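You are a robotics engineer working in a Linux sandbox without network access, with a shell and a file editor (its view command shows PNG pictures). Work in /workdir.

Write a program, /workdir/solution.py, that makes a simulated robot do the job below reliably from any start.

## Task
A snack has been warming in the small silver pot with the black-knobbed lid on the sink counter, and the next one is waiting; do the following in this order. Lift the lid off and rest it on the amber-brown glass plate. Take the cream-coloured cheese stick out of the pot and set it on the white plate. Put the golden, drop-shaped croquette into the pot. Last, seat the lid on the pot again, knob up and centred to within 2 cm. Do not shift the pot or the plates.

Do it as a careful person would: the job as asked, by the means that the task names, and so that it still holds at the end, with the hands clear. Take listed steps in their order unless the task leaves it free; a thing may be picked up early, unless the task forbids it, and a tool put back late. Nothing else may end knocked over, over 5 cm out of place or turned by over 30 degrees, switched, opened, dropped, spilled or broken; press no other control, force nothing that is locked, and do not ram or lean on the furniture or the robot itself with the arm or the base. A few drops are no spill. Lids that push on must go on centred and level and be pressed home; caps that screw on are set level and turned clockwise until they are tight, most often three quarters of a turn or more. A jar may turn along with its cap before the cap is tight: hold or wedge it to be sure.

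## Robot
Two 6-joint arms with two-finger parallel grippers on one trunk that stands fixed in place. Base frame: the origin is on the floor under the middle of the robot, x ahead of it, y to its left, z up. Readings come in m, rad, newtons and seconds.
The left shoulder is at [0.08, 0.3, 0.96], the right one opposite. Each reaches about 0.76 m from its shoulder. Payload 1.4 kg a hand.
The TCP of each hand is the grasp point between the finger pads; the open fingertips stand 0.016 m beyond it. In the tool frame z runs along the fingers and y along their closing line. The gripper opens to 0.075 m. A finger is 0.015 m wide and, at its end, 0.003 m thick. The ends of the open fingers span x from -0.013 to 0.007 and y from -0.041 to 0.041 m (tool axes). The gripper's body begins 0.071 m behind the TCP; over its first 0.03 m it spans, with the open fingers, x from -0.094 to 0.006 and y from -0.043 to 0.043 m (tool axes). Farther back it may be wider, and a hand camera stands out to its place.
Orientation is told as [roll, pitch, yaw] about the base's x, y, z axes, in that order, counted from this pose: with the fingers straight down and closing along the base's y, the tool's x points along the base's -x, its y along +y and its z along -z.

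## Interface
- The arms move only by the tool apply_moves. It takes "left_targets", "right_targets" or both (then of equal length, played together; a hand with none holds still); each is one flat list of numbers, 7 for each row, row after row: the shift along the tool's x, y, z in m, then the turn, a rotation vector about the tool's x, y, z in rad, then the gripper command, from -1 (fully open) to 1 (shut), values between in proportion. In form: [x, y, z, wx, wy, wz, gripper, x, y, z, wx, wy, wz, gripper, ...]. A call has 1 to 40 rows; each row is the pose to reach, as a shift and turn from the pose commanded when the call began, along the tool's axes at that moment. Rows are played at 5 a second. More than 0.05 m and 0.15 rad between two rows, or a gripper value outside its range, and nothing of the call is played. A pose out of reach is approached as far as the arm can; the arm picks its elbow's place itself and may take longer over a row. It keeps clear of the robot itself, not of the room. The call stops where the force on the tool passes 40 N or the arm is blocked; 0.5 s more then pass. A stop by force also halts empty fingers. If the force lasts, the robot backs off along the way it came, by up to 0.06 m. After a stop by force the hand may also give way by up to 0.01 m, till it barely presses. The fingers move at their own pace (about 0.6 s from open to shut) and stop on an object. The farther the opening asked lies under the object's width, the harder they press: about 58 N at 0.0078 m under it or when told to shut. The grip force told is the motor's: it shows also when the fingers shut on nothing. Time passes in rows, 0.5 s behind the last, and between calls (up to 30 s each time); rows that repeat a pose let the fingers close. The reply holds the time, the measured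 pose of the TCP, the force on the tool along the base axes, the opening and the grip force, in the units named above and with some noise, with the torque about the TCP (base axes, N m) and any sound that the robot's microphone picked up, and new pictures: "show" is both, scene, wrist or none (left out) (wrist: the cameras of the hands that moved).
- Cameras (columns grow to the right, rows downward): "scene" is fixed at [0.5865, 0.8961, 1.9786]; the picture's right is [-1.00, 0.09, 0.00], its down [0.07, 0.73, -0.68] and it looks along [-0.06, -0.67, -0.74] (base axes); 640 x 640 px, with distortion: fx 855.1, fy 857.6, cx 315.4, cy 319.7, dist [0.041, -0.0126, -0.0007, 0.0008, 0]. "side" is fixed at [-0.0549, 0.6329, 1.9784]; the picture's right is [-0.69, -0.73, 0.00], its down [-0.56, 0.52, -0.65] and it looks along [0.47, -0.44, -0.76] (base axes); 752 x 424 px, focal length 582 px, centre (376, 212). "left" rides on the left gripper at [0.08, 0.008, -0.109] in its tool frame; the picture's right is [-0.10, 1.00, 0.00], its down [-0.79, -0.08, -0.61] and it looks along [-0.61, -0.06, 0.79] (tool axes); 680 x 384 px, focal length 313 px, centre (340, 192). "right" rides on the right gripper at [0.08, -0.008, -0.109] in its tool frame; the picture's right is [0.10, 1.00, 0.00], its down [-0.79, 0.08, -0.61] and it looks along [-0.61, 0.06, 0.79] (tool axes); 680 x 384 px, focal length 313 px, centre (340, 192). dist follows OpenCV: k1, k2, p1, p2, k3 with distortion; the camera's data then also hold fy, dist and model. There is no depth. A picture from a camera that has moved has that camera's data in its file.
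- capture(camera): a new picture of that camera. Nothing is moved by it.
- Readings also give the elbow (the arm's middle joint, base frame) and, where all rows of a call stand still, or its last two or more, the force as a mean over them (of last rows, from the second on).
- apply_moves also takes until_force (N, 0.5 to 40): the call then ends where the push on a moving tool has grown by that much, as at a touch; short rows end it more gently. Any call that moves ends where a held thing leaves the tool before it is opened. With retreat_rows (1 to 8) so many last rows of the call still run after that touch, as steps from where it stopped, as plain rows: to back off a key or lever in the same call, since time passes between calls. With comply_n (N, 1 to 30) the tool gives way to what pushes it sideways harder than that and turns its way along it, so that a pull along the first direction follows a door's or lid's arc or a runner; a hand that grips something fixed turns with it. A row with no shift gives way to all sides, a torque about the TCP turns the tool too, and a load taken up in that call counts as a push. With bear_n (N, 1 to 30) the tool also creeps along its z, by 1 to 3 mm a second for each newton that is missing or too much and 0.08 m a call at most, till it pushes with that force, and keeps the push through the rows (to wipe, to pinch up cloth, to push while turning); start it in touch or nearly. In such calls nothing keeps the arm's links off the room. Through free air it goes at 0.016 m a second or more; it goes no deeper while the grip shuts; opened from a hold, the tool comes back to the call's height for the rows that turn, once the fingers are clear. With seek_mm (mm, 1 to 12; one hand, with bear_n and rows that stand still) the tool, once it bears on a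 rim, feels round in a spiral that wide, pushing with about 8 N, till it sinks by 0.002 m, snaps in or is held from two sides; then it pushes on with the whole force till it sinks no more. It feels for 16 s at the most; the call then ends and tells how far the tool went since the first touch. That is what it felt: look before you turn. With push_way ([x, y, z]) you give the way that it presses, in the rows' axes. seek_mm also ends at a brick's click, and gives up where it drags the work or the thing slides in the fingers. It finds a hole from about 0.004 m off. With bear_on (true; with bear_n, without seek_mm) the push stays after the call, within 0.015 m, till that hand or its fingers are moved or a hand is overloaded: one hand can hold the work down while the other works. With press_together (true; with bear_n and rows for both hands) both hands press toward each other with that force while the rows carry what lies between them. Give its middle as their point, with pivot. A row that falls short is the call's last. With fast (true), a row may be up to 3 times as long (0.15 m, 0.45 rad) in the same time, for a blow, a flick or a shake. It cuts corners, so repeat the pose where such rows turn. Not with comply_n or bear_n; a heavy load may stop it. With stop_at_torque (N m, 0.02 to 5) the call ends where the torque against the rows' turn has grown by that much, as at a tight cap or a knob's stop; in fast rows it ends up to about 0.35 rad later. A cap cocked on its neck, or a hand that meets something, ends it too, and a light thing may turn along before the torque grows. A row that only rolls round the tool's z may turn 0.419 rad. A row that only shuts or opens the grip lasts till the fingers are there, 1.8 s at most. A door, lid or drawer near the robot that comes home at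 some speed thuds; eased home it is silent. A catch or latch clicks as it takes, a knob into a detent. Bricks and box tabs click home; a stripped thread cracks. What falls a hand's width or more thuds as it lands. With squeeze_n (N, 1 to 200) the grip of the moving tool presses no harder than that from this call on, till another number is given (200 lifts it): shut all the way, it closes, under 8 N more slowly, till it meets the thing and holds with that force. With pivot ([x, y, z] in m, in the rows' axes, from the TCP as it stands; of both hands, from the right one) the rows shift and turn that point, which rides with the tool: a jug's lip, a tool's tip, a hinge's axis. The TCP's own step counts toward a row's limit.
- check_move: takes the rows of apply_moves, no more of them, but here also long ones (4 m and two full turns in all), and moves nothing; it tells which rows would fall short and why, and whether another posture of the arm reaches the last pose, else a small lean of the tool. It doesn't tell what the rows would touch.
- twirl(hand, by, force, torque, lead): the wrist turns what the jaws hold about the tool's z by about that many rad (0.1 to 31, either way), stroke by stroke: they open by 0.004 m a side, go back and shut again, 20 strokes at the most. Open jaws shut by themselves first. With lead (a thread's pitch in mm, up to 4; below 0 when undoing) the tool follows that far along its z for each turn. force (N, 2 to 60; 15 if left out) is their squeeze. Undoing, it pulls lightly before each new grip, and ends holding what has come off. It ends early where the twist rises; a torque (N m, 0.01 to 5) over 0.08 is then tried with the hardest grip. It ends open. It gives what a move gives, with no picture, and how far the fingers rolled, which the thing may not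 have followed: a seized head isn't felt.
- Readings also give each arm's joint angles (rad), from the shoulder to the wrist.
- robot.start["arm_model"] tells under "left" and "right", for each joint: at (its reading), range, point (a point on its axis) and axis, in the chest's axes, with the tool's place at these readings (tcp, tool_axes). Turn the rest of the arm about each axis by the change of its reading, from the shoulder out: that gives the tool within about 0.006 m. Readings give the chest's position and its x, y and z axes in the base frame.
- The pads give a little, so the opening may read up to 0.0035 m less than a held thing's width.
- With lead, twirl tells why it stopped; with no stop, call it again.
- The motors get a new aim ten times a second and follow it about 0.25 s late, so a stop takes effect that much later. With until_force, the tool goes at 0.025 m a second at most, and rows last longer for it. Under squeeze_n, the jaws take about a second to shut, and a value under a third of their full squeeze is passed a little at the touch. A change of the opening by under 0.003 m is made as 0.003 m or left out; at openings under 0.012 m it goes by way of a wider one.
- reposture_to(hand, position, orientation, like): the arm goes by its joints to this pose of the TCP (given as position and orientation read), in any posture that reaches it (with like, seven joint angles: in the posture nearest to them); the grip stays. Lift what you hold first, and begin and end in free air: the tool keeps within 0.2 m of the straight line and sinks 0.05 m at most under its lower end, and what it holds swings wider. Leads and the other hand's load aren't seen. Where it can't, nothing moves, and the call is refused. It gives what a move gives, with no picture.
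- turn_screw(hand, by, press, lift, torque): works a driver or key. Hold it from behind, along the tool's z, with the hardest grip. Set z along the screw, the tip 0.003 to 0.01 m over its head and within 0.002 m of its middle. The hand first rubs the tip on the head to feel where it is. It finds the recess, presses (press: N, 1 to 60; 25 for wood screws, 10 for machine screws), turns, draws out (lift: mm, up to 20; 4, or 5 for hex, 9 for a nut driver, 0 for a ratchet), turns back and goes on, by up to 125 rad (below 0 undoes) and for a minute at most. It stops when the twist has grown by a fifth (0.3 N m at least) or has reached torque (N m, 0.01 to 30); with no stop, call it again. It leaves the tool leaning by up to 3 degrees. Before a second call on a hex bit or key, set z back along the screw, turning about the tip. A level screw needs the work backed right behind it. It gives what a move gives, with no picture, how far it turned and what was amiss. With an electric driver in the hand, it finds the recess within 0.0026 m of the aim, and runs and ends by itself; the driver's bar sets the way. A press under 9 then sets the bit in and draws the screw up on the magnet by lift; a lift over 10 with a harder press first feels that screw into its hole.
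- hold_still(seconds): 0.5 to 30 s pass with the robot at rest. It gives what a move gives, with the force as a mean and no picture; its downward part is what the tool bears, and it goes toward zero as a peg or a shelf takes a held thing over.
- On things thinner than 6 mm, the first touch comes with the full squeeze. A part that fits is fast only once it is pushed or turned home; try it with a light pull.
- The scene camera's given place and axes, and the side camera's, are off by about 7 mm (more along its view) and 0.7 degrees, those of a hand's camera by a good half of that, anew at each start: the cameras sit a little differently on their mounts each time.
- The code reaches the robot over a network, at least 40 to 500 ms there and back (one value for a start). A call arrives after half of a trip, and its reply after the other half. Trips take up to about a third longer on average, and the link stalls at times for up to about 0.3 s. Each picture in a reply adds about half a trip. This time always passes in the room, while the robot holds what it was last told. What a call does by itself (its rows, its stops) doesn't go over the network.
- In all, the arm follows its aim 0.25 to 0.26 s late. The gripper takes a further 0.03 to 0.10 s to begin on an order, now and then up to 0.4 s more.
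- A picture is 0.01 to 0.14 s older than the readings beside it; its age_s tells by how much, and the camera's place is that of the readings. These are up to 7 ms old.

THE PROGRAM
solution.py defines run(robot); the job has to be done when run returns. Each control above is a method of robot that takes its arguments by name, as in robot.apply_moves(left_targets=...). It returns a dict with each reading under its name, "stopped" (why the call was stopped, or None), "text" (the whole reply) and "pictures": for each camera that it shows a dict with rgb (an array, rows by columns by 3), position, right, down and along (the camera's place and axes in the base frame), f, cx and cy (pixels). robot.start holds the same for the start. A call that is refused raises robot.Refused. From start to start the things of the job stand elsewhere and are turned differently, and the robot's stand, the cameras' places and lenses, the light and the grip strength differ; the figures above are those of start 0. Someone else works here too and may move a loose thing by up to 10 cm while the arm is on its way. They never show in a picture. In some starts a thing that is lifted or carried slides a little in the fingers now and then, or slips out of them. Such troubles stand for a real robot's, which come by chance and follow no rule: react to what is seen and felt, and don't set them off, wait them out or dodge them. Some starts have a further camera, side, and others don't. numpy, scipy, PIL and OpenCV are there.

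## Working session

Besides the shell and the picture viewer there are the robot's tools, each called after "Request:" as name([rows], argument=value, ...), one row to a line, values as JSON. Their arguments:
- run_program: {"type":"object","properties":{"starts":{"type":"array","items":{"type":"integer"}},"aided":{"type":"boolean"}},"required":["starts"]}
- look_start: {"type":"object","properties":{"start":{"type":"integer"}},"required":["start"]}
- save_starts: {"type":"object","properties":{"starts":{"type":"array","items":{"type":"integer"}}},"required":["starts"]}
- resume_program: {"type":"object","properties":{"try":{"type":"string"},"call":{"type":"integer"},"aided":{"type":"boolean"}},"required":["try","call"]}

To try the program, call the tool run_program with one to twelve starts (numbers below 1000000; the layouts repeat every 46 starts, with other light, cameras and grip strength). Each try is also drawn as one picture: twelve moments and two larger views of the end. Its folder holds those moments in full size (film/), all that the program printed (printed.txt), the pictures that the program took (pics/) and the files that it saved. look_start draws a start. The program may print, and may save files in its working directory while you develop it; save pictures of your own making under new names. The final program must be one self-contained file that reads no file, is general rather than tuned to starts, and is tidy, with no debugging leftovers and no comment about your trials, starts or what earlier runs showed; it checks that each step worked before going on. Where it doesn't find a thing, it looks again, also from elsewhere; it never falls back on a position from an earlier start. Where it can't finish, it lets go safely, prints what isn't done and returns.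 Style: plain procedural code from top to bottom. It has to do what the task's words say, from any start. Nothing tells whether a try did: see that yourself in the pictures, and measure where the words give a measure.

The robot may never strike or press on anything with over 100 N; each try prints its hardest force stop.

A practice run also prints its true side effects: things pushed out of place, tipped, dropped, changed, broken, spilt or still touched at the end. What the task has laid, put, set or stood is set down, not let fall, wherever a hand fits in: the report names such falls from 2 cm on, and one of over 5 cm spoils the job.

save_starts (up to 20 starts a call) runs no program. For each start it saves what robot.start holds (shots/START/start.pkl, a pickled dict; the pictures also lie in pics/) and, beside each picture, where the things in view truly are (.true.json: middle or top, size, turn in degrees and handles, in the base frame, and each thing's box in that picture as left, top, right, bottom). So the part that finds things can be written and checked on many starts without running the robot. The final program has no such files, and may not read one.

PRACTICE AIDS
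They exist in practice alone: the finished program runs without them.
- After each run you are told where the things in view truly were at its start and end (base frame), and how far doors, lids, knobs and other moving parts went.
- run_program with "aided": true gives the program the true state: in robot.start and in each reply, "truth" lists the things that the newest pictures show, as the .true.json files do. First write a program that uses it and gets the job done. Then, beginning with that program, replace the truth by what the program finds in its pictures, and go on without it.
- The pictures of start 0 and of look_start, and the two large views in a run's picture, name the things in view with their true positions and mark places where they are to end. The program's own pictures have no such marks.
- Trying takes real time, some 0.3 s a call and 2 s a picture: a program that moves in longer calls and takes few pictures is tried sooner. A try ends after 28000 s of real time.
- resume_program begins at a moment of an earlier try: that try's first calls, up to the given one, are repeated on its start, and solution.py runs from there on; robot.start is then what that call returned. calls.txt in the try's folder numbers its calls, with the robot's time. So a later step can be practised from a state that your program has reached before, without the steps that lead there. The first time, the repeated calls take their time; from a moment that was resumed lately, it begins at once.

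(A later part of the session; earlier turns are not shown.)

```bash
cd /workdir; ls; ls shots | wc -l; cat > show_truth.py <<'E'
import json,glob,os,pickle
for s in sorted(int(x) for x in os.listdir('shots')):
    d=pickle.load(open(f'shots/{s}/start.pkl','rb'))
    T={}
    for c in ['scene','side']:
        f=f'shots/{s}/pics/000_{c}.true.json'
        if os.path.exists(f):
            for t in json.load(open(f))['things']:
                T[(t['name'],t['size'][0] if 'plate' in t['name'] else 0)]=t
    print('==',s,list(d['pictures']),d['left_position'],d['right_position'],d['chest position'],d['pictures']['scene']['position'],d['pictures']['scene']['rgb'].shape,d['pictures']['scene']['f'])
    for k,t in sorted(T.items()):
        if 'beaker' in k[0]: continue
        print('   ',t['name'],t['centre'],t['size'],t['yaw'],t['tilt'],t['foot_top_z'],t.get('handles',''))
E
python3 show_truth.py
```

```text
pics
shots
start0
36
== 0 ['scene', 'right', 'left', 'side'] [0.3061, 0.3002, 0.8843] [0.3973, -0.3006, 0.8833] [0.0001, -0.0001, 0.9601] [0.5865 0.8961 1.9786] (640, 640, 3) 855.1
    chicken croquette [0.515, 0.351, 0.948] [0.044, 0.044, 0.056] 154.0 0 [0.92, 0.976] 
    curd cheese stick [0.615, 0.04, 0.961] [0.032, 0.032, 0.075] -86.0 0 [0.924, 0.999] 
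    side plate [0.76, 0.251, 0.934] [0.16, 0.152, 0.023] 116.0 0 [0.923, 0.946] 
    side plate [0.622, -0.31, 0.932] [0.184, 0.175, 0.023] 95.0 0 [0.92, 0.943] 
    small pot [0.616, 0.019, 0.958] [0.216, 0.14, 0.075] 4.0 0 [0.92, 0.995] 
    small pot lid [0.616, 0.016, 1.022] [0.148, 0.148, 0.047] -86.0 7 [0.989, 1.054] [[0.617, 0.014, 1.039]]
== 1 ['scene', 'right', 'left', 'side'] [0.3965, 0.3032, 0.8849] [0.3059, -0.2995, 0.8838] [-0.0001, 0.0001, 0.9599] [0.2784 0.4937 1.7758] (640, 640, 3) 596.8
    chicken croquette [0.489, 0.148, 0.948] [0.044, 0.044, 0.056] 137.0 0 [0.92, 0.976] 
    curd cheese stick [0.581, -0.013, 0.961] [0.032, 0.032, 0.075] -89.0 0 [0.924, 0.999] 
    side plate [0.695, 0.309, 0.934] [0.16, 0.152, 0.023] -57.0 0 [0.923, 0.946] 
    side plate [0.542, -0.275, 0.932] [0.184, 0.175, 0.023] 177.0 0 [0.92, 0.943] 
    small pot [0.581, -0.033, 0.958] [0.216, 0.14, 0.075] 1.0 0 [0.92, 0.995] 
    small pot lid [0.582, -0.037, 1.022] [0.148, 0.148, 0.047] -89.0 7 [0.989, 1.054] [[0.582, -0.039, 1.039]]
== 2 ['scene', 'right', 'left', 'side'] [0.3938, 0.3019, 0.8916] [0.3055, -0.301, 0.8842] [0.0, -0.0001, 0.9602] [0.7335 0.8891 1.8333] (640, 640, 3) 855.1
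    chicken croquette [0.481, 0.116, 0.948] [0.044, 0.044, 0.056] 43.0 0 [0.92, 0.976] 
    curd cheese stick [0.571, -0.022, 0.961] [0.032, 0.032, 0.075] -92.0 0 [0.924, 0.999] 
    side plate [0.677, 0.221, 0.934] [0.16, 0.152, 0.023] -32.0 0 [0.923, 0.946] 
    side plate [0.532, -0.326, 0.932] [0.184, 0.175, 0.023] -111.0 0 [0.92, 0.943] 
    small pot [0.57, -0.042, 0.958] [0.216, 0.14, 0.075] -2.0 0 [0.92, 0.995] 
    small pot lid [0.57, -0.045, 1.022] [0.148, 0.148, 0.047] -92.0 7 [0.989, 1.054] [[0.57, -0.047, 1.039]]
== 3 ['scene', 'right', 'left', 'side'] [0.3967, 0.2998, 0.885] [0.1599, -0.5371, 0.9795] [0.0001, -0.0001, 0.9599] [ 1.1099 -0.1009  1.8116] (640, 640, 3) 813.3
    chicken croquette [0.461, -0.307, 0.948] [0.044, 0.044, 0.056] 122.0 0 [0.92, 0.976] 
    curd cheese stick [0.455, -0.453, 0.961] [0.032, 0.032, 0.075] -133.0 0 [0.924, 0.999] 
    drinking glass [0.459, -0.849, 0.97] [0.067, 0.064, 0.092] -133.0 180 [0.924, 1.016] 
    glass tray [0.426, -0.818, 0.93] [0.25, 0.25, 0.021] -133.0 0 [0.92, 0.941] 
    side plate [0.686, -0.343, 0.934] [0.16, 0.152, 0.023] 113.0 0 [0.923, 0.946] 
    side plate [0.185, -0.693, 0.932] [0.184, 0.175, 0.023] -133.0 0 [0.92, 0.943] 
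    small pot [0.441, -0.468, 0.958] [0.216, 0.14, 0.075] -43.0 0 [0.92, 0.995] 
    small pot lid [0.439, -0.47, 1.022] [0.148, 0.148, 0.047] -133.0 7 [0.989, 1.054] [[0.438, -0.472, 1.039]]
== 4 ['scene', 'right', 'left', 'side'] [0.3049, 0.3025, 0.8847] [0.3062, -0.3021, 0.8842] [0.0, -0.0001, 0.9601] [ 0.155  -0.4405  1.7704] (640, 640, 3) 573.4
    chicken croquette [0.443, 0.172, 0.948] [0.044, 0.044, 0.056] 117.0 0 [0.92, 0.976] 
    curd cheese stick [0.552, 0.011, 0.961] [0.032, 0.032, 0.075] -86.0 0 [0.924, 0.999] 
    side plate [0.653, 0.26, 0.934] [0.16, 0.152, 0.023] 100.0 0 [0.923, 0.946] 
    side plate [0.542, -0.273, 0.932] [0.184, 0.175, 0.023] 122.0 0 [0.92, 0.943] 
    small pot [0.553, -0.009, 0.958] [0.216, 0.14, 0.075] 4.0 0 [0.92, 0.995] 
    small pot lid [0.554, -0.012, 1.022] [0.148, 0.148, 0.047] -86.0 7 [0.989, 1.054] [[0.554, -0.015, 1.039]]
== 5 ['scene', 'right', 'left', 'side'] [0.3936, 0.3029, 0.8914] [0.3975, -0.2988, 0.8846] [0.0001, 0.0, 0.9599] [0.4023 0.6432 1.6781] (640, 640, 3) 713.3
    chicken croquette [0.569, 0.176, 0.948] [0.044, 0.044, 0.056] -35.0 0 [0.92, 0.976] 
    curd cheese stick [0.636, 0.02, 0.961] [0.032, 0.032, 0.075] -94.0 0 [0.924, 0.999] 
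    drinking glass [0.829, -0.222, 0.97] [0.067, 0.064, 0.092] -94.0 180 [0.924, 1.016] 
    enamel pot [0.662, -0.183, 0.56] [0.22, 0.144, 0.07] -89.0 0 [0.525, 0.595] 
    glass tray [0.845, -0.281, 0.93] [0.25, 0.25, 0.021] -94.0 0 [0.92, 0.941] 
    side plate [0.755, 0.264, 0.934] [0.16, 0.152, 0.023] -54.0 0 [0.923, 0.946] 
    side plate [0.604, -0.198, 0.932] [0.184, 0.175, 0.023] -107.0 0 [0.92, 0.943] 
    small pot [0.634, 0.0, 0.958] [0.216, 0.14, 0.075] -4.0 0 [0.92, 0.995] 
    small pot lid [0.634, -0.004, 1.022] [0.148, 0.148, 0.047] -94.0 7 [0.989, 1.054] [[0.634, -0.006, 1.039]]
== 6 ['scene', 'right', 'left', 'side'] [0.3972, 0.303, 0.8868] [0.3986, -0.2977, 0.8857] [0.0001, -0.0002, 0.96] [0.8583 0.7521 1.5229] (640, 640, 3) 743.0
    chicken croquette [0.524, 0.138, 0.948] [0.044, 0.044, 0.056] -59.0 0 [0.92, 0.976] 
    curd cheese stick [0.604, 0.018, 0.961] [0.032, 0.032, 0.075] -89.0 0 [0.924, 0.999] 
    drinking glass [0.816, -0.207, 0.97] [0.067, 0.064, 0.092] -89.0 180 [0.924, 1.016] 
    enamel pot [0.646, -0.182, 0.56] [0.22, 0.144, 0.07] -84.0 0 [0.525, 0.595] 
    glass tray [0.836, -0.265, 0.93] [0.25, 0.25, 0.021] -89.0 0 [0.92, 0.941] 
    side plate [0.637, 0.357, 0.934] [0.16, 0.152, 0.023] -154.0 0 [0.923, 0.946] 
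    side plate [0.584, -0.238, 0.932] [0.184, 0.175, 0.023] 88.0 0 [0.92, 0.943] 
    small pot [0.604, -0.002, 0.958] [0.216, 0.14, 0.075] 1.0 0 [0.92, 0.995] 
    small pot lid [0.604, -0.005, 1.022] [0.148, 0.148, 0.047] -89.0 7 [0.989, 1.054] [[0.604, -0.007, 1.039]]
== 7 ['scene', 'right', 'left', 'side'] [0.3984, 0.3001, 0.8857] [0.3066, -0.3003, 0.8844] [0.0, 0.0, 0.9599] [0.7592 0.5734 1.6073] (640, 640, 3) 703.3
    chicken croquette [0.505, 0.153, 0.948] [0.044, 0.044, 0.056] -176.0 0 [0.92, 0.976] 
    curd cheese stick [0.587, -0.058, 0.961] [0.032, 0.032, 0.075] -93.0 0 [0.924, 0.999] 
    side plate [0.679, 0.132, 0.934] [0.16, 0.152, 0.023] 133.0 0 [0.923, 0.946] 
    side plate [0.531, -0.271, 0.932] [0.184, 0.175, 0.023] -9.0 0 [0.92, 0.943] 
    small pot [0.586, -0.078, 0.958] [0.216, 0.14, 0.075] -3.0 0 [0.92, 0.995] 
    small pot lid [0.586, -0.082, 1.022] [0.148, 0.148, 0.047] -93.0 7 [0.989, 1.054] [[0.586, -0.084, 1.039]]
== 8 ['scene', 'right', 'left', 'side'] [0.3066, 0.3007, 0.885] [0.3064, -0.2992, 0.8845] [-0.0001, -0.0, 0.9599] [0.5689 0.8093 1.9528] (640, 640, 3) 855.1
    chicken croquette [0.485, 0.078, 0.948] [0.044, 0.044, 0.056] 8.0 0 [0.92, 0.976] 
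    curd cheese stick [0.542, -0.016, 0.961] [0.032, 0.032, 0.075] -89.0 0 [0.924, 0.999] 
    enamel pot [0.586, -0.216, 0.56] [0.22, 0.144, 0.07] -84.0 0 [0.525, 0.595] 
    side plate [0.641, 0.171, 0.934] [0.16, 0.152, 0.023] 11.0 0 [0.923, 0.946] 
    side plate [0.511, -0.23, 0.932] [0.184, 0.175, 0.023] -10.0 0 [0.92, 0.943] 
    small pot [0.543, -0.037, 0.958] [0.216, 0.14, 0.075] 1.0 0 [0.92, 0.995] 
    small pot lid [0.543, -0.04, 1.022] [0.148, 0.148, 0.047] -89.0 7 [0.989, 1.054] [[0.543, -0.042, 1.039]]
== 9 ['scene', 'right', 'left', 'side'] [0.3065, 0.2995, 0.8847] [0.306, -0.3024, 0.8845] [0.0, -0.0, 0.96] [0.6682 0.5014 1.7528] (640, 640, 3) 626.4
    chicken croquette [0.479, 0.218, 0.948] [0.044, 0.044, 0.056] 169.0 0 [0.92, 0.976] 
    curd cheese stick [0.57, -0.018, 0.961] [0.032, 0.032, 0.075] -87.0 0 [0.924, 0.999] 
    side plate [0.648, 0.274, 0.934] [0.16, 0.152, 0.023] 71.0 0 [0.923, 0.946] 
    side plate [0.565, -0.281, 0.932] [0.184, 0.175, 0.023] 94.0 0 [0.92, 0.943] 
    small pot [0.571, -0.039, 0.958] [0.216, 0.14, 0.075] 3.0 0 [0.92, 0.995] 
    small pot lid [0.572, -0.042, 1.022] [0.148, 0.148, 0.047] -87.0 7 [0.989, 1.054] [[0.572, -0.044, 1.039]]
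== 10 ['scene', 'right', 'left', 'side'] [0.3065, 0.2976, 1.033] [0.2391, -0.4623, 1.0345] [-0.0001, 0.0001, 0.9599] [ 0.7715 -0.5087  1.8077] (640, 640, 3) 588.1
    chicken croquette [0.405, 0.215, 0.948] [0.044, 0.044, 0.056] -134.0 0 [0.92, 0.976] 
    curd cheese stick [0.496, -0.095, 0.961] [0.032, 0.032, 0.075] -87.0 0 [0.924, 0.999] 
    side plate [0.619, 0.225, 0.934] [0.16, 0.152, 0.023] 153.0 0 [0.923, 0.946] 
    side plate [0.466, -0.338, 0.932] [0.184, 0.175, 0.023] -88.0 0 [0.92, 0.943] 
    small pot [0.497, -0.115, 0.958] [0.216, 0.14, 0.075] 3.0 0 [0.92, 0.995] 
    small pot lid [0.498, -0.119, 1.022] [0.148, 0.148, 0.047] -87.0 7 [0.989, 1.054] [[0.498, -0.121, 1.039]]
== 11 ['scene', 'right', 'left', 'side'] [0.3963, 0.2995, 0.8847] [0.3056, -0.2991, 0.8837] [-0.0, -0.0002, 0.96] [0.7137 0.5266 1.7606] (640, 640, 3) 626.8
    chicken croquette [0.501, 0.192, 0.948] [0.044, 0.044, 0.056] -134.0 0 [0.92, 0.976] 
    curd cheese stick [0.587, -0.016, 0.961] [0.032, 0.032, 0.075] -89.0 0 [0.924, 0.999] 
    side plate [0.657, 0.303, 0.934] [0.16, 0.152, 0.023] 98.0 0 [0.923, 0.946] 
    side plate [0.56, -0.321, 0.932] [0.184, 0.175, 0.023] 11.0 0 [0.92, 0.943] 
    small pot [0.587, -0.037, 0.958] [0.216, 0.14, 0.075] 1.0 0 [0.92, 0.995] 
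    small pot lid [0.587, -0.04, 1.022] [0.148, 0.148, 0.047] -89.0 7 [0.989, 1.054] [[0.587, -0.042, 1.039]]
== 12 ['scene', 'right', 'left', 'side'] [0.3062, 0.3001, 0.885] [0.3065, -0.2983, 0.8841] [0.0, 0.0001, 0.96] [0.9146 0.2918 1.8264] (640, 640, 3) 566.9
    chicken croquette [0.491, 0.085, 0.948] [0.044, 0.044, 0.056] -171.0 0 [0.92, 0.976] 
    curd cheese stick [0.577, -0.044, 0.961] [0.032, 0.032, 0.075] -88.0 0 [0.924, 0.999] 
    side plate [0.612, 0.304, 0.934] [0.16, 0.152, 0.023] -10.0 0 [0.923, 0.946] 
    side plate [0.562, -0.368, 0.932] [0.184, 0.175, 0.023] -76.0 0 [0.92, 0.943] 
    small pot [0.578, -0.064, 0.958] [0.216, 0.14, 0.075] 2.0 0 [0.92, 0.995] 
    small pot lid [0.578, -0.067, 1.022] [0.148, 0.148, 0.047] -88.0 7 [0.989, 1.054] [[0.578, -0.07, 1.039]]
== 13 ['scene', 'right', 'left', 'side'] [0.3074, 0.2977, 0.8858] [0.3068, -0.3003, 0.8846] [-0.0002, -0.0001, 0.96] [0.6538 0.6363 1.6145] (640, 640, 3) 680.1
    chicken croquette [0.483, 0.28, 0.948] [0.044, 0.044, 0.056] -149.0 0 [0.92, 0.976] 
    curd cheese stick [0.573, 0.064, 0.961] [0.032, 0.032, 0.075] -89.0 0 [0.924, 0.999] 
    side plate [0.673, 0.248, 0.934] [0.16, 0.152, 0.023] -175.0 0 [0.923, 0.946] 
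    side plate [0.561, -0.244, 0.932] [0.184, 0.175, 0.023] 108.0 0 [0.92, 0.943] 
    small pot [0.573, 0.044, 0.958] [0.216, 0.14, 0.075] 1.0 0 [0.92, 0.995] 
    small pot lid [0.573, 0.041, 1.022] [0.148, 0.148, 0.047] -89.0 7 [0.989, 1.054] [[0.573, 0.038, 1.039]]
== 14 ['scene', 'right', 'left', 'side'] [0.3967, 0.2994, 0.8853] [0.3975, -0.2998, 0.8842] [0.0002, -0.0, 0.9602] [0.9003 0.5317 1.6918] (640, 640, 3) 789.9
    chicken croquette [0.518, -0.092, 0.948] [0.044, 0.044, 0.056] -99.0 0 [0.92, 0.976] 
    curd cheese stick [0.602, -0.214, 0.961] [0.032, 0.032, 0.075] -90.0 0 [0.924, 0.999] 
    drinking glass [0.812, -0.441, 0.97] [0.067, 0.064, 0.092] -90.0 180 [0.924, 1.016] 
    enamel pot [0.642, -0.415, 0.56] [0.22, 0.144, 0.07] -85.0 0 [0.525, 0.595] 
    flat lid [0.711, -0.189, 0.652] [0.258, 0.258, 0.004] -90.0 0 [0.65, 0.654] 
    side plate [0.773, -0.001, 0.934] [0.16, 0.152, 0.023] -126.0 0 [0.923, 0.946] 
    side plate [0.587, -0.559, 0.932] [0.184, 0.175, 0.023] -76.0 0 [0.92, 0.943] 
    small pot [0.602, -0.235, 0.958] [0.216, 0.14, 0.075] 0.0 0 [0.92, 0.995] 
    small pot lid [0.602, -0.238, 1.022] [0.148, 0.148, 0.047] -90.0 7 [0.989, 1.054] [[0.602, -0.24, 1.039]]
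== 15 ['scene', 'right', 'left', 'side'] [0.3972, 0.2969, 0.8867] [0.3976, -0.2982, 0.8857] [-0.0001, 0.0001, 0.96] [0.2946 0.4557 1.7315] (640, 640, 3) 638.7
    chicken croquette [0.523, 0.031, 0.948] [0.044, 0.044, 0.056] 154.0 0 [0.92, 0.976] 
    curd cheese stick [0.601, -0.071, 0.961] [0.032, 0.032, 0.075] -88.0 0 [0.924, 0.999] 
    drinking glass [0.824, -0.406, 0.97] [0.067, 0.064, 0.092] -88.0 180 [0.924, 1.016] 
    enamel pot [0.648, -0.269, 0.56] [0.22, 0.144, 0.07] -83.0 0 [0.525, 0.595] 
    glass tray [0.841, -0.347, 0.93] [0.25, 0.25, 0.021] -88.0 0 [0.92, 0.941] 
    side plate [0.748, 0.2, 0.934] [0.16, 0.152, 0.023] 162.0 0 [0.923, 0.946] 
    side plate [0.583, -0.278, 0.932] [0.184, 0.175, 0.023] -92.0 0 [0.92, 0.943] 
    small pot [0.602, -0.091, 0.958] [0.216, 0.14, 0.075] 2.0 0 [0.92, 0.995] 
    small pot lid [0.602, -0.094, 1.022] [0.148, 0.148, 0.047] -88.0 7 [0.989, 1.054] [[0.602, -0.097, 1.039]]
== 16 ['scene', 'right', 'left', 'side'] [0.2986, 0.2444, 0.885] [0.3929, -0.2999, 0.8846] [0.0, -0.0001, 0.9601] [0.082  0.9611 1.7613] (640, 640, 3) 669.6
    chicken croquette [0.209, 0.583, 0.948] [0.044, 0.044, 0.056] -16.0 0 [0.92, 0.976] 
    curd cheese stick [0.476, 0.381, 0.961] [0.032, 0.032, 0.075] -52.0 0 [0.924, 0.999] 
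    flat lid [0.547, 0.468, 0.652] [0.258, 0.258, 0.004] -52.0 0 [0.65, 0.654] 
    side plate [0.47, 0.656, 0.934] [0.16, 0.152, 0.023] -34.0 0 [0.923, 0.946] 
    side plate [0.61, 0.176, 0.932] [0.184, 0.175, 0.023] 143.0 0 [0.92, 0.943] 
    small pot [0.488, 0.365, 0.958] [0.216, 0.14, 0.075] 38.0 0 [0.92, 0.995] 
    small pot lid [0.49, 0.362, 1.022] [0.148, 0.148, 0.047] -52.0 7 [0.989, 1.054] [[0.492, 0.36, 1.039]]
== 17 ['scene', 'right', 'left', 'side'] [0.3966, 0.3008, 0.8853] [0.3055, -0.3007, 0.8843] [-0.0, -0.0, 0.9599] [ 0.0787 -0.526   1.7129] (640, 640, 3) 656.2
    chicken croquette [0.518, 0.014, 0.948] [0.044, 0.044, 0.056] -98.0 0 [0.92, 0.976] 
    curd cheese stick [0.577, -0.097, 0.961] [0.032, 0.032, 0.075] -96.0 0 [0.924, 0.999] 
    enamel pot [0.597, -0.3, 0.56] [0.22, 0.144, 0.07] -91.0 0 [0.525, 0.595] 
    side plate [0.703, 0.125, 0.934] [0.16, 0.152, 0.023] 129.0 0 [0.923, 0.946] 
    side plate [0.524, -0.364, 0.932] [0.184, 0.175, 0.023] 86.0 0 [0.92, 0.943] 
    small pot [0.575, -0.117, 0.958] [0.216, 0.14, 0.075] -6.0 0 [0.92, 0.995] 
    small pot lid [0.575, -0.12, 1.022] [0.148, 0.148, 0.047] -96.0 7 [0.989, 1.054] [[0.575, -0.123, 1.039]]
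== 18 ['scene', 'right', 'left', 'side'] [0.3083, 0.3014, 1.033] [0.2377, -0.4616, 1.0342] [-0.0001, -0.0, 0.96] [ 0.1556 -0.4835  1.8368] (640, 640, 3) 683.2
    chicken croquette [0.41, 0.077, 0.948] [0.044, 0.044, 0.056] -20.0 0 [0.92, 0.976] 
    curd cheese stick [0.491, -0.018, 0.961] [0.032, 0.032, 0.075] -94.0 0 [0.924, 0.999] 
    drinking glass [0.677, -0.376, 0.97] [0.067, 0.064, 0.092] -94.0 180 [0.924, 1.016] 
    side plate [0.636, 0.255, 0.934] [0.16, 0.152, 0.023] 150.0 0 [0.923, 0.946] 
    side plate [0.447, -0.298, 0.932] [0.184, 0.175, 0.023] 86.0 0 [0.92, 0.943] 
    small pot [0.49, -0.039, 0.958] [0.216, 0.14, 0.075] -4.0 0 [0.92, 0.995] 
    small pot lid [0.49, -0.042, 1.022] [0.148, 0.148, 0.047] -94.0 7 [0.989, 1.054] [[0.49, -0.044, 1.039]]
== 19 ['scene', 'right', 'left', 'side'] [0.3974, 0.2995, 0.884] [0.3055, -0.3005, 0.884] [0.0003, 0.0, 0.9599] [0.3722 0.4557 1.7715] (640, 640, 3) 594.7
    chicken croquette [0.532, 0.172, 0.948] [0.044, 0.044, 0.056] 54.0 0 [0.92, 0.976] 
    curd cheese stick [0.584, -0.058, 0.961] [0.032, 0.032, 0.075] -97.0 0 [0.924, 0.999] 
    enamel pot [0.601, -0.262, 0.56] [0.22, 0.144, 0.07] -92.0 0 [0.525, 0.595] 
    side plate [0.745, 0.215, 0.934] [0.16, 0.152, 0.023] -148.0 0 [0.923, 0.946] 
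    side plate [0.503, -0.292, 0.932] [0.184, 0.175, 0.023] 83.0 0 [0.92, 0.943] 
    small pot [0.582, -0.078, 0.958] [0.216, 0.14, 0.075] -7.0 0 [0.92, 0.995] 
    small pot lid [0.581, -0.082, 1.022] [0.148, 0.148, 0.047] -97.0 7 [0.989, 1.054] [[0.581, -0.084, 1.039]]
== 20 ['scene', 'right', 'left', 'side'] [0.3982, 0.2998, 0.8868] [0.3976, -0.301, 0.8855] [0.0001, 0.0002, 0.9602] [0.623  0.6782 1.734 ] (640, 640, 3) 622.1
    chicken croquette [0.502, 0.155, 0.948] [0.044, 0.044, 0.056] -14.0 0 [0.92, 0.976] 
    curd cheese stick [0.597, 0.033, 0.961] [0.032, 0.032, 0.075] -90.0 0 [0.924, 0.999] 
    drinking glass [0.808, -0.194, 0.97] [0.067, 0.064, 0.092] -90.0 180 [0.924, 1.016] 
    enamel pot [0.638, -0.167, 0.56] [0.22, 0.144, 0.07] -85.0 0 [0.525, 0.595] 
    glass tray [0.828, -0.252, 0.93] [0.25, 0.25, 0.021] -90.0 0 [0.92, 0.941] 
    side plate [0.615, 0.36, 0.934] [0.16, 0.152, 0.023] 106.0 0 [0.923, 0.946] 
    side plate [0.59, -0.27, 0.932] [0.184, 0.175, 0.023] -84.0 0 [0.92, 0.943] 
    small pot [0.598, 0.013, 0.958] [0.216, 0.14, 0.075] 0.0 0 [0.92, 0.995] 
    small pot lid [0.598, 0.01, 1.022] [0.148, 0.148, 0.047] -90.0 7 [0.989, 1.054] [[0.598, 0.008, 1.039]]
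== 21 ['scene', 'right', 'left', 'side'] [0.393, 0.2994, 0.8872] [0.3058, -0.3004, 0.8844] [0.0, -0.0001, 0.9598] [ 0.0042 -0.72    1.9799] (640, 640, 3) 855.1
    chicken croquette [0.486, 0.062, 0.948] [0.044, 0.044, 0.056] 172.0 0 [0.92, 0.976] 
    curd cheese stick [0.558, -0.061, 0.961] [0.032, 0.032, 0.075] -93.0 0 [0.924, 0.999] 
    enamel pot [0.587, -0.263, 0.56] [0.22, 0.144, 0.07] -88.0 0 [0.525, 0.595] 
    side plate [0.642, 0.175, 0.934] [0.16, 0.152, 0.023] 19.0 0 [0.923, 0.946] 
    side plate [0.501, -0.323, 0.932] [0.184, 0.175, 0.023] -100.0 0 [0.92, 0.943] 
    small pot [0.557, -0.081, 0.958] [0.216, 0.14, 0.075] -3.0 0 [0.92, 0.995] 
    small pot lid [0.557, -0.084, 1.022] [0.148, 0.148, 0.047] -93.0 7 [0.989, 1.054] [[0.557, -0.086, 1.039]]
== 22 ['scene', 'right', 'left', 'side'] [0.3065, 0.3008, 0.8847] [0.3978, -0.2995, 0.8842] [-0.0001, -0.0001, 0.9598] [0.75   0.6405 1.6569] (640, 640, 3) 667.8
    chicken croquette [0.49, 0.267, 0.948] [0.044, 0.044, 0.056] -41.0 0 [0.92, 0.976] 
    curd cheese stick [0.608, 0.024, 0.961] [0.032, 0.032, 0.075] -84.0 0 [0.924, 0.999] 
    enamel pot [0.669, -0.171, 0.56] [0.22, 0.144, 0.07] -79.0 0 [0.525, 0.595] 
    side plate [0.653, 0.313, 0.934] [0.16, 0.152, 0.023] -150.0 0 [0.923, 0.946] 
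    side plate [0.624, -0.202, 0.932] [0.184, 0.175, 0.023] -169.0 0 [0.92, 0.943] 
    small pot [0.611, 0.004, 0.958] [0.216, 0.14, 0.075] 6.0 0 [0.92, 0.995] 
    small pot lid [0.611, 0.001, 1.022] [0.148, 0.148, 0.047] -84.0 7 [0.989, 1.054] [[0.611, -0.002, 1.039]]
== 23 ['scene', 'right', 'left', 'side'] [0.3975, 0.2973, 0.8872] [0.3999, -0.2994, 0.8869] [0.0001, -0.0001, 0.96] [0.387  0.7492 1.6256] (640, 640, 3) 686.2
    chicken croquette [0.543, 0.361, 0.948] [0.044, 0.044, 0.056] -77.0 0 [0.92, 0.976] 
    curd cheese stick [0.614, 0.091, 0.961] [0.032, 0.032, 0.075] -91.0 0 [0.924, 0.999] 
    drinking glass [0.817, -0.257, 0.97] [0.067, 0.064, 0.092] -91.0 180 [0.924, 1.016] 
    flat lid [0.725, 0.113, 0.652] [0.258, 0.258, 0.004] -91.0 0 [0.65, 0.654] 
    side plate [0.762, 0.35, 0.934] [0.16, 0.152, 0.023] 22.0 0 [0.923, 0.946] 
    side plate [0.59, -0.222, 0.932] [0.184, 0.175, 0.023] -175.0 0 [0.92, 0.943] 
    small pot [0.614, 0.071, 0.958] [0.216, 0.14, 0.075] -1.0 0 [0.92, 0.995] 
    small pot lid [0.614, 0.067, 1.022] [0.148, 0.148, 0.047] -91.0 7 [0.989, 1.054] [[0.614, 0.065, 1.039]]
== 24 ['scene', 'right', 'left', 'side'] [0.293, 0.3789, 0.8851] [0.2997, -0.2441, 0.8841] [-0.0001, -0.0002, 0.9602] [ 0.1125 -0.4753  1.8042] (640, 640, 3) 598.7
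    chicken croquette [0.405, 0.224, 0.948] [0.044, 0.044, 0.056] -169.0 0 [0.92, 0.976] 
    curd cheese stick [0.493, -0.003, 0.961] [0.032, 0.032, 0.075] -88.0 0 [0.924, 0.999] 
    drinking glass [0.712, -0.34, 0.97] [0.067, 0.064, 0.092] -88.0 180 [0.924, 1.016] 
    enamel pot [0.538, -0.202, 0.56] [0.22, 0.144, 0.07] -83.0 0 [0.525, 0.595] 
    glass tray [0.73, -0.282, 0.93] [0.25, 0.25, 0.021] -88.0 0 [0.92, 0.941] 
    side plate [0.651, 0.22, 0.934] [0.16, 0.152, 0.023] -166.0 0 [0.923, 0.946] 
    side plate [0.481, -0.343, 0.932] [0.184, 0.175, 0.023] -87.0 0 [0.92, 0.943] 
    small pot [0.494, -0.023, 0.958] [0.216, 0.14, 0.075] 2.0 0 [0.92, 0.995] 
    small pot lid [0.494, -0.026, 1.022] [0.148, 0.148, 0.047] -88.0 7 [0.989, 1.054] [[0.494, -0.028, 1.039]]
== 25 ['scene', 'right', 'left', 'side'] [0.306, 0.3009, 1.0326] [0.2384, -0.4612, 1.0342] [-0.0001, -0.0001, 0.9601] [0.7845 0.5358 1.7064] (640, 640, 3) 631.3
    chicken croquette [0.377, 0.14, 0.948] [0.044, 0.044, 0.056] -79.0 0 [0.92, 0.976] 
    curd cheese stick [0.455, -0.002, 0.961] [0.032, 0.032, 0.075] -94.0 0 [0.924, 0.999] 
    drinking glass [0.64, -0.36, 0.97] [0.067, 0.064, 0.092] -94.0 180 [0.924, 1.016] 
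    side plate [0.648, 0.277, 0.934] [0.16, 0.152, 0.023] -22.0 0 [0.923, 0.946] 
    side plate [0.386, -0.26, 0.932] [0.184, 0.175, 0.023] 85.0 0 [0.92, 0.943] 
    small pot [0.453, -0.023, 0.958] [0.216, 0.14, 0.075] -4.0 0 [0.92, 0.995] 
    small pot lid [0.453, -0.026, 1.022] [0.148, 0.148, 0.047] -94.0 7 [0.989, 1.054] [[0.453, -0.028, 1.039]]
== 26 ['scene', 'right', 'left', 'side'] [0.3038, 0.3, 0.8958] [0.3071, -0.3024, 0.8846] [0.0002, -0.0, 0.96] [0.7684 0.6014 1.6428] (640, 640, 3) 673.9
    chicken croquette [0.463, 0.162, 0.948] [0.044, 0.044, 0.056] -85.0 0 [0.92, 0.976] 
    curd cheese stick [0.568, 0.034, 0.961] [0.032, 0.032, 0.075] -86.0 0 [0.924, 0.999] 
    side plate [0.705, 0.246, 0.934] [0.16, 0.152, 0.023] -51.0 0 [0.923, 0.946] 
    side plate [0.559, -0.304, 0.932] [0.184, 0.175, 0.023] -150.0 0 [0.92, 0.943] 
    small pot [0.57, 0.013, 0.958] [0.216, 0.14, 0.075] 4.0 0 [0.92, 0.995] 
    small pot lid [0.57, 0.01, 1.022] [0.148, 0.148, 0.047] -86.0 7 [0.989, 1.054] [[0.57, 0.008, 1.039]]
== 27 ['scene', 'right', 'left', 'side'] [0.3965, 0.3028, 0.8851] [0.3058, -0.3015, 0.8842] [0.0001, -0.0001, 0.96] [0.9602 0.3321 1.8023] (640, 640, 3) 671.8
    chicken croquette [0.559, 0.138, 0.948] [0.044, 0.044, 0.056] -174.0 0 [0.92, 0.976] 
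    curd cheese stick [0.619, -0.064, 0.961] [0.032, 0.032, 0.075] -96.0 0 [0.924, 0.999] 
    side plate [0.73, 0.276, 0.934] [0.16, 0.152, 0.023] 38.0 0 [0.923, 0.946] 
    side plate [0.562, -0.319, 0.932] [0.184, 0.175, 0.023] 91.0 0 [0.92, 0.943] 
    small pot [0.617, -0.084, 0.958] [0.216, 0.14, 0.075] -6.0 0 [0.92, 0.995] 
    small pot lid [0.617, -0.087, 1.022] [0.148, 0.148, 0.047] -96.0 7 [0.989, 1.054] [[0.616, -0.089, 1.039]]
== 28 ['scene', 'right', 'left', 'side'] [0.3063, 0.2999, 0.8853] [0.3074, -0.3022, 0.8845] [0.0002, -0.0001, 0.96] [ 0.8159 -0.3929  1.8054] (640, 640, 3) 556.1
    chicken croquette [0.466, 0.266, 0.948] [0.044, 0.044, 0.056] 153.0 0 [0.92, 0.976] 
    side plate [0.615, 0.356, 0.934] [0.16, 0.152, 0.023] -122.0 0 [0.923, 0.946] 
    side plate [0.544, -0.296, 0.932] [0.184, 0.175, 0.023] 3.0 0 [0.92, 0.943] 
    small pot [0.554, 0.019, 0.958] [0.216, 0.14, 0.075] 2.0 0 [0.92, 0.995] 
    small pot lid [0.555, 0.015, 1.022] [0.148, 0.148, 0.047] -88.0 7 [0.989, 1.054] [[0.555, 0.013, 1.039]]
== 29 ['scene', 'right', 'left', 'side'] [0.305, 0.3, 0.8858] [0.3058, -0.2994, 0.8841] [0.0001, 0.0, 0.96] [0.1523 0.5058 1.729 ] (640, 640, 3) 576.7
    chicken croquette [0.475, 0.27, 0.948] [0.044, 0.044, 0.056] 18.0 0 [0.92, 0.976] 
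    curd cheese stick [0.57, 0.004, 0.961] [0.032, 0.032, 0.075] -86.0 0 [0.924, 0.999] 
    side plate [0.681, 0.326, 0.934] [0.16, 0.152, 0.023] -115.0 0 [0.923, 0.946] 
    side plate [0.555, -0.247, 0.932] [0.184, 0.175, 0.023] -94.0 0 [0.92, 0.943] 
    small pot [0.571, -0.017, 0.958] [0.216, 0.14, 0.075] 4.0 0 [0.92, 0.995] 
    small pot lid [0.571, -0.02, 1.022] [0.148, 0.148, 0.047] -86.0 7 [0.989, 1.054] [[0.572, -0.022, 1.039]]
== 30 ['scene', 'right', 'left', 'side'] [0.3013, 0.2461, 0.8855] [0.3968, -0.2997, 0.8846] [-0.0, -0.0001, 0.9602] [-0.0167  1.0629  2.0247] (640, 640, 3) 855.1
    big pot [0.59, 0.381, 0.588] [0.326, 0.25, 0.125] 29.0 0 [0.525, 0.65] 
    chicken croquette [0.397, 0.338, 0.948] [0.044, 0.044, 0.056] 111.0 0 [0.92, 0.976] 
    curd cheese stick [0.52, 0.293, 0.961] [0.032, 0.032, 0.075] -51.0 0 [0.924, 0.999] 
    flat lid [0.59, 0.381, 0.652] [0.258, 0.258, 0.004] -51.0 0 [0.65, 0.654] 
    side plate [0.505, 0.591, 0.934] [0.16, 0.152, 0.023] -87.0 0 [0.923, 0.946] 
    side plate [0.648, 0.088, 0.932] [0.184, 0.175, 0.023] 126.0 0 [0.92, 0.943] 
    small pot [0.533, 0.277, 0.958] [0.216, 0.14, 0.075] 39.0 0 [0.92, 0.995] 
    small pot lid [0.535, 0.275, 1.022] [0.148, 0.148, 0.047] -51.0 7 [0.989, 1.054] [[0.536, 0.273, 1.039]]
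== 31 ['scene', 'right', 'left', 'side'] [0.3968, 0.2985, 0.8853] [0.3961, -0.3027, 0.8842] [-0.0, -0.0003, 0.9601] [0.1881 0.4812 1.6556] (640, 640, 3) 619.7
    chicken croquette [0.605, 0.009, 0.948] [0.044, 0.044, 0.056] -35.0 0 [0.92, 0.976] 
    curd cheese stick [0.691, -0.082, 0.961] [0.032, 0.032, 0.075] -88.0 0 [0.924, 0.999] 
    side plate [0.819, 0.213, 0.934] [0.16, 0.152, 0.023] -37.0 0 [0.923, 0.946] 
    side plate [0.662, -0.285, 0.932] [0.184, 0.175, 0.023] 178.0 0 [0.92, 0.943] 
    small pot [0.691, -0.103, 0.958] [0.216, 0.14, 0.075] 2.0 0 [0.92, 0.995] 
    small pot lid [0.692, -0.106, 1.022] [0.148, 0.148, 0.047] -88.0 7 [0.989, 1.054] [[0.692, -0.108, 1.039]]
== 32 ['scene', 'right', 'left', 'side'] [0.3075, 0.2999, 0.8842] [0.3034, -0.2985, 0.8842] [-0.0001, 0.0, 0.9601] [ 0.9181 -0.6152  1.5624] (640, 640, 3) 675.9
    chicken croquette [0.462, 0.106, 0.948] [0.044, 0.044, 0.056] 162.0 0 [0.92, 0.976] 
    curd cheese stick [0.549, 0.006, 0.961] [0.032, 0.032, 0.075] -86.0 0 [0.924, 0.999] 
    side plate [0.671, 0.197, 0.934] [0.16, 0.152, 0.023] 20.0 0 [0.923, 0.946] 
    side plate [0.548, -0.255, 0.932] [0.184, 0.175, 0.023] 82.0 0 [0.92, 0.943] 
    small pot [0.55, -0.014, 0.958] [0.216, 0.14, 0.075] 4.0 0 [0.92, 0.995] 
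    small pot lid [0.55, -0.017, 1.022] [0.148, 0.148, 0.047] -86.0 7 [0.989, 1.054] [[0.551, -0.019, 1.039]]
== 33 ['scene', 'right', 'left', 'side'] [0.3976, 0.2982, 0.8849] [0.3968, -0.3029, 0.8836] [0.0, -0.0, 0.96] [ 0.8336 -0.8039  1.5059] (640, 640, 3) 604.0
    chicken croquette [0.54, 0.211, 0.948] [0.044, 0.044, 0.056] -161.0 0 [0.92, 0.976] 
    curd cheese stick [0.643, -0.071, 0.961] [0.032, 0.032, 0.075] -85.0 0 [0.924, 0.999] 
    side plate [0.668, 0.266, 0.934] [0.16, 0.152, 0.023] 94.0 0 [0.923, 0.946] 
    side plate [0.635, -0.346, 0.932] [0.184, 0.175, 0.023] -67.0 0 [0.92, 0.943] 
    small pot [0.645, -0.091, 0.958] [0.216, 0.14, 0.075] 5.0 0 [0.92, 0.995] 
    small pot lid [0.646, -0.095, 1.022] [0.148, 0.148, 0.047] -85.0 7 [0.989, 1.054] [[0.646, -0.097, 1.039]]
== 34 ['scene', 'right', 'left', 'side'] [0.3992, 0.2997, 0.8859] [0.3075, -0.299, 0.885] [0.0001, -0.0001, 0.9601] [0.2201 0.5116 1.7193] (640, 640, 3) 670.9
    chicken croquette [0.505, 0.099, 0.948] [0.044, 0.044, 0.056] 97.0 0 [0.92, 0.976] 
    curd cheese stick [0.589, -0.01, 0.961] [0.032, 0.032, 0.075] -90.0 0 [0.924, 0.999] 
    side plate [0.644, 0.28, 0.934] [0.16, 0.152, 0.023] 177.0 0 [0.923, 0.946] 
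    side plate [0.547, -0.292, 0.932] [0.184, 0.175, 0.023] -99.0 0 [0.92, 0.943] 
    small pot [0.589, -0.03, 0.958] [0.216, 0.14, 0.075] 0.0 0 [0.92, 0.995] 
    small pot lid [0.589, -0.033, 1.022] [0.148, 0.148, 0.047] -90.0 7 [0.989, 1.054] [[0.589, -0.036, 1.039]]
== 35 ['scene', 'right', 'left', 'side'] [0.3962, 0.3005, 0.8878] [0.3059, -0.2994, 0.8844] [-0.0, 0.0001, 0.96] [0.6617 1.153  2.2766] (640, 640, 3) 855.1
    chicken croquette [0.516, 0.305, 0.948] [0.044, 0.044, 0.056] 63.0 0 [0.92, 0.976] 
    curd cheese stick [0.594, 0.003, 0.961] [0.032, 0.032, 0.075] -91.0 0 [0.924, 0.999] 
    side plate [0.691, 0.317, 0.934] [0.16, 0.152, 0.023] -115.0 0 [0.923, 0.946] 
    side plate [0.56, -0.231, 0.932] [0.184, 0.175, 0.023] -21.0 0 [0.92, 0.943] 
    small pot [0.594, -0.018, 0.958] [0.216, 0.14, 0.075] -1.0 0 [0.92, 0.995] 
    small pot lid [0.594, -0.021, 1.022] [0.148, 0.148, 0.047] -91.0 7 [0.989, 1.054] [[0.594, -0.023, 1.039]]
```

```bash
cd /workdir; mkdir -p view; cat > mont.py <<'E'
import pickle,sys,numpy as np,cv2
from PIL import Image
def mont(ims,cols,scale=1):
    h=max(i.shape[0] for i in ims); w=max(i.shape[1] for i in ims)
    rows=(len(ims)+cols-1)//cols
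    M=np.zeros((rows*h,cols*w,3),np.uint8)
    for k,i in enumerate(ims):
        if i.ndim==2: i=np.dstack([i]*3)
        M[k//cols*h:k//cols*h+i.shape[0],k%cols*w:k%cols*w+i.shape[1]]=i
    if scale!=1: M=cv2.resize(M,None,fx=scale,fy=scale,interpolation=cv2.INTER_AREA if scale<1 else cv2.INTER_CUBIC)
    return M
if __name__=='__main__':
    for name,ss in [('a',range(0,12)),('b',range(12,24)),('c',range(24,36))]:
        ims=[]
        for s in ss:
            im=pickle.load(open(f'shots/{s}/start.pkl','rb'))['pictures']['scene']['rgb'].copy()
            cv2.putText(im,str(s),(10,40),0,1.3,(255,255,0),3)
            ims.append(im)
        Image.fromarray(mont(ims,4,0.75)).save(f'view/m_{name}.png')
E
python3 mont.py
```

```text
(no output)
```

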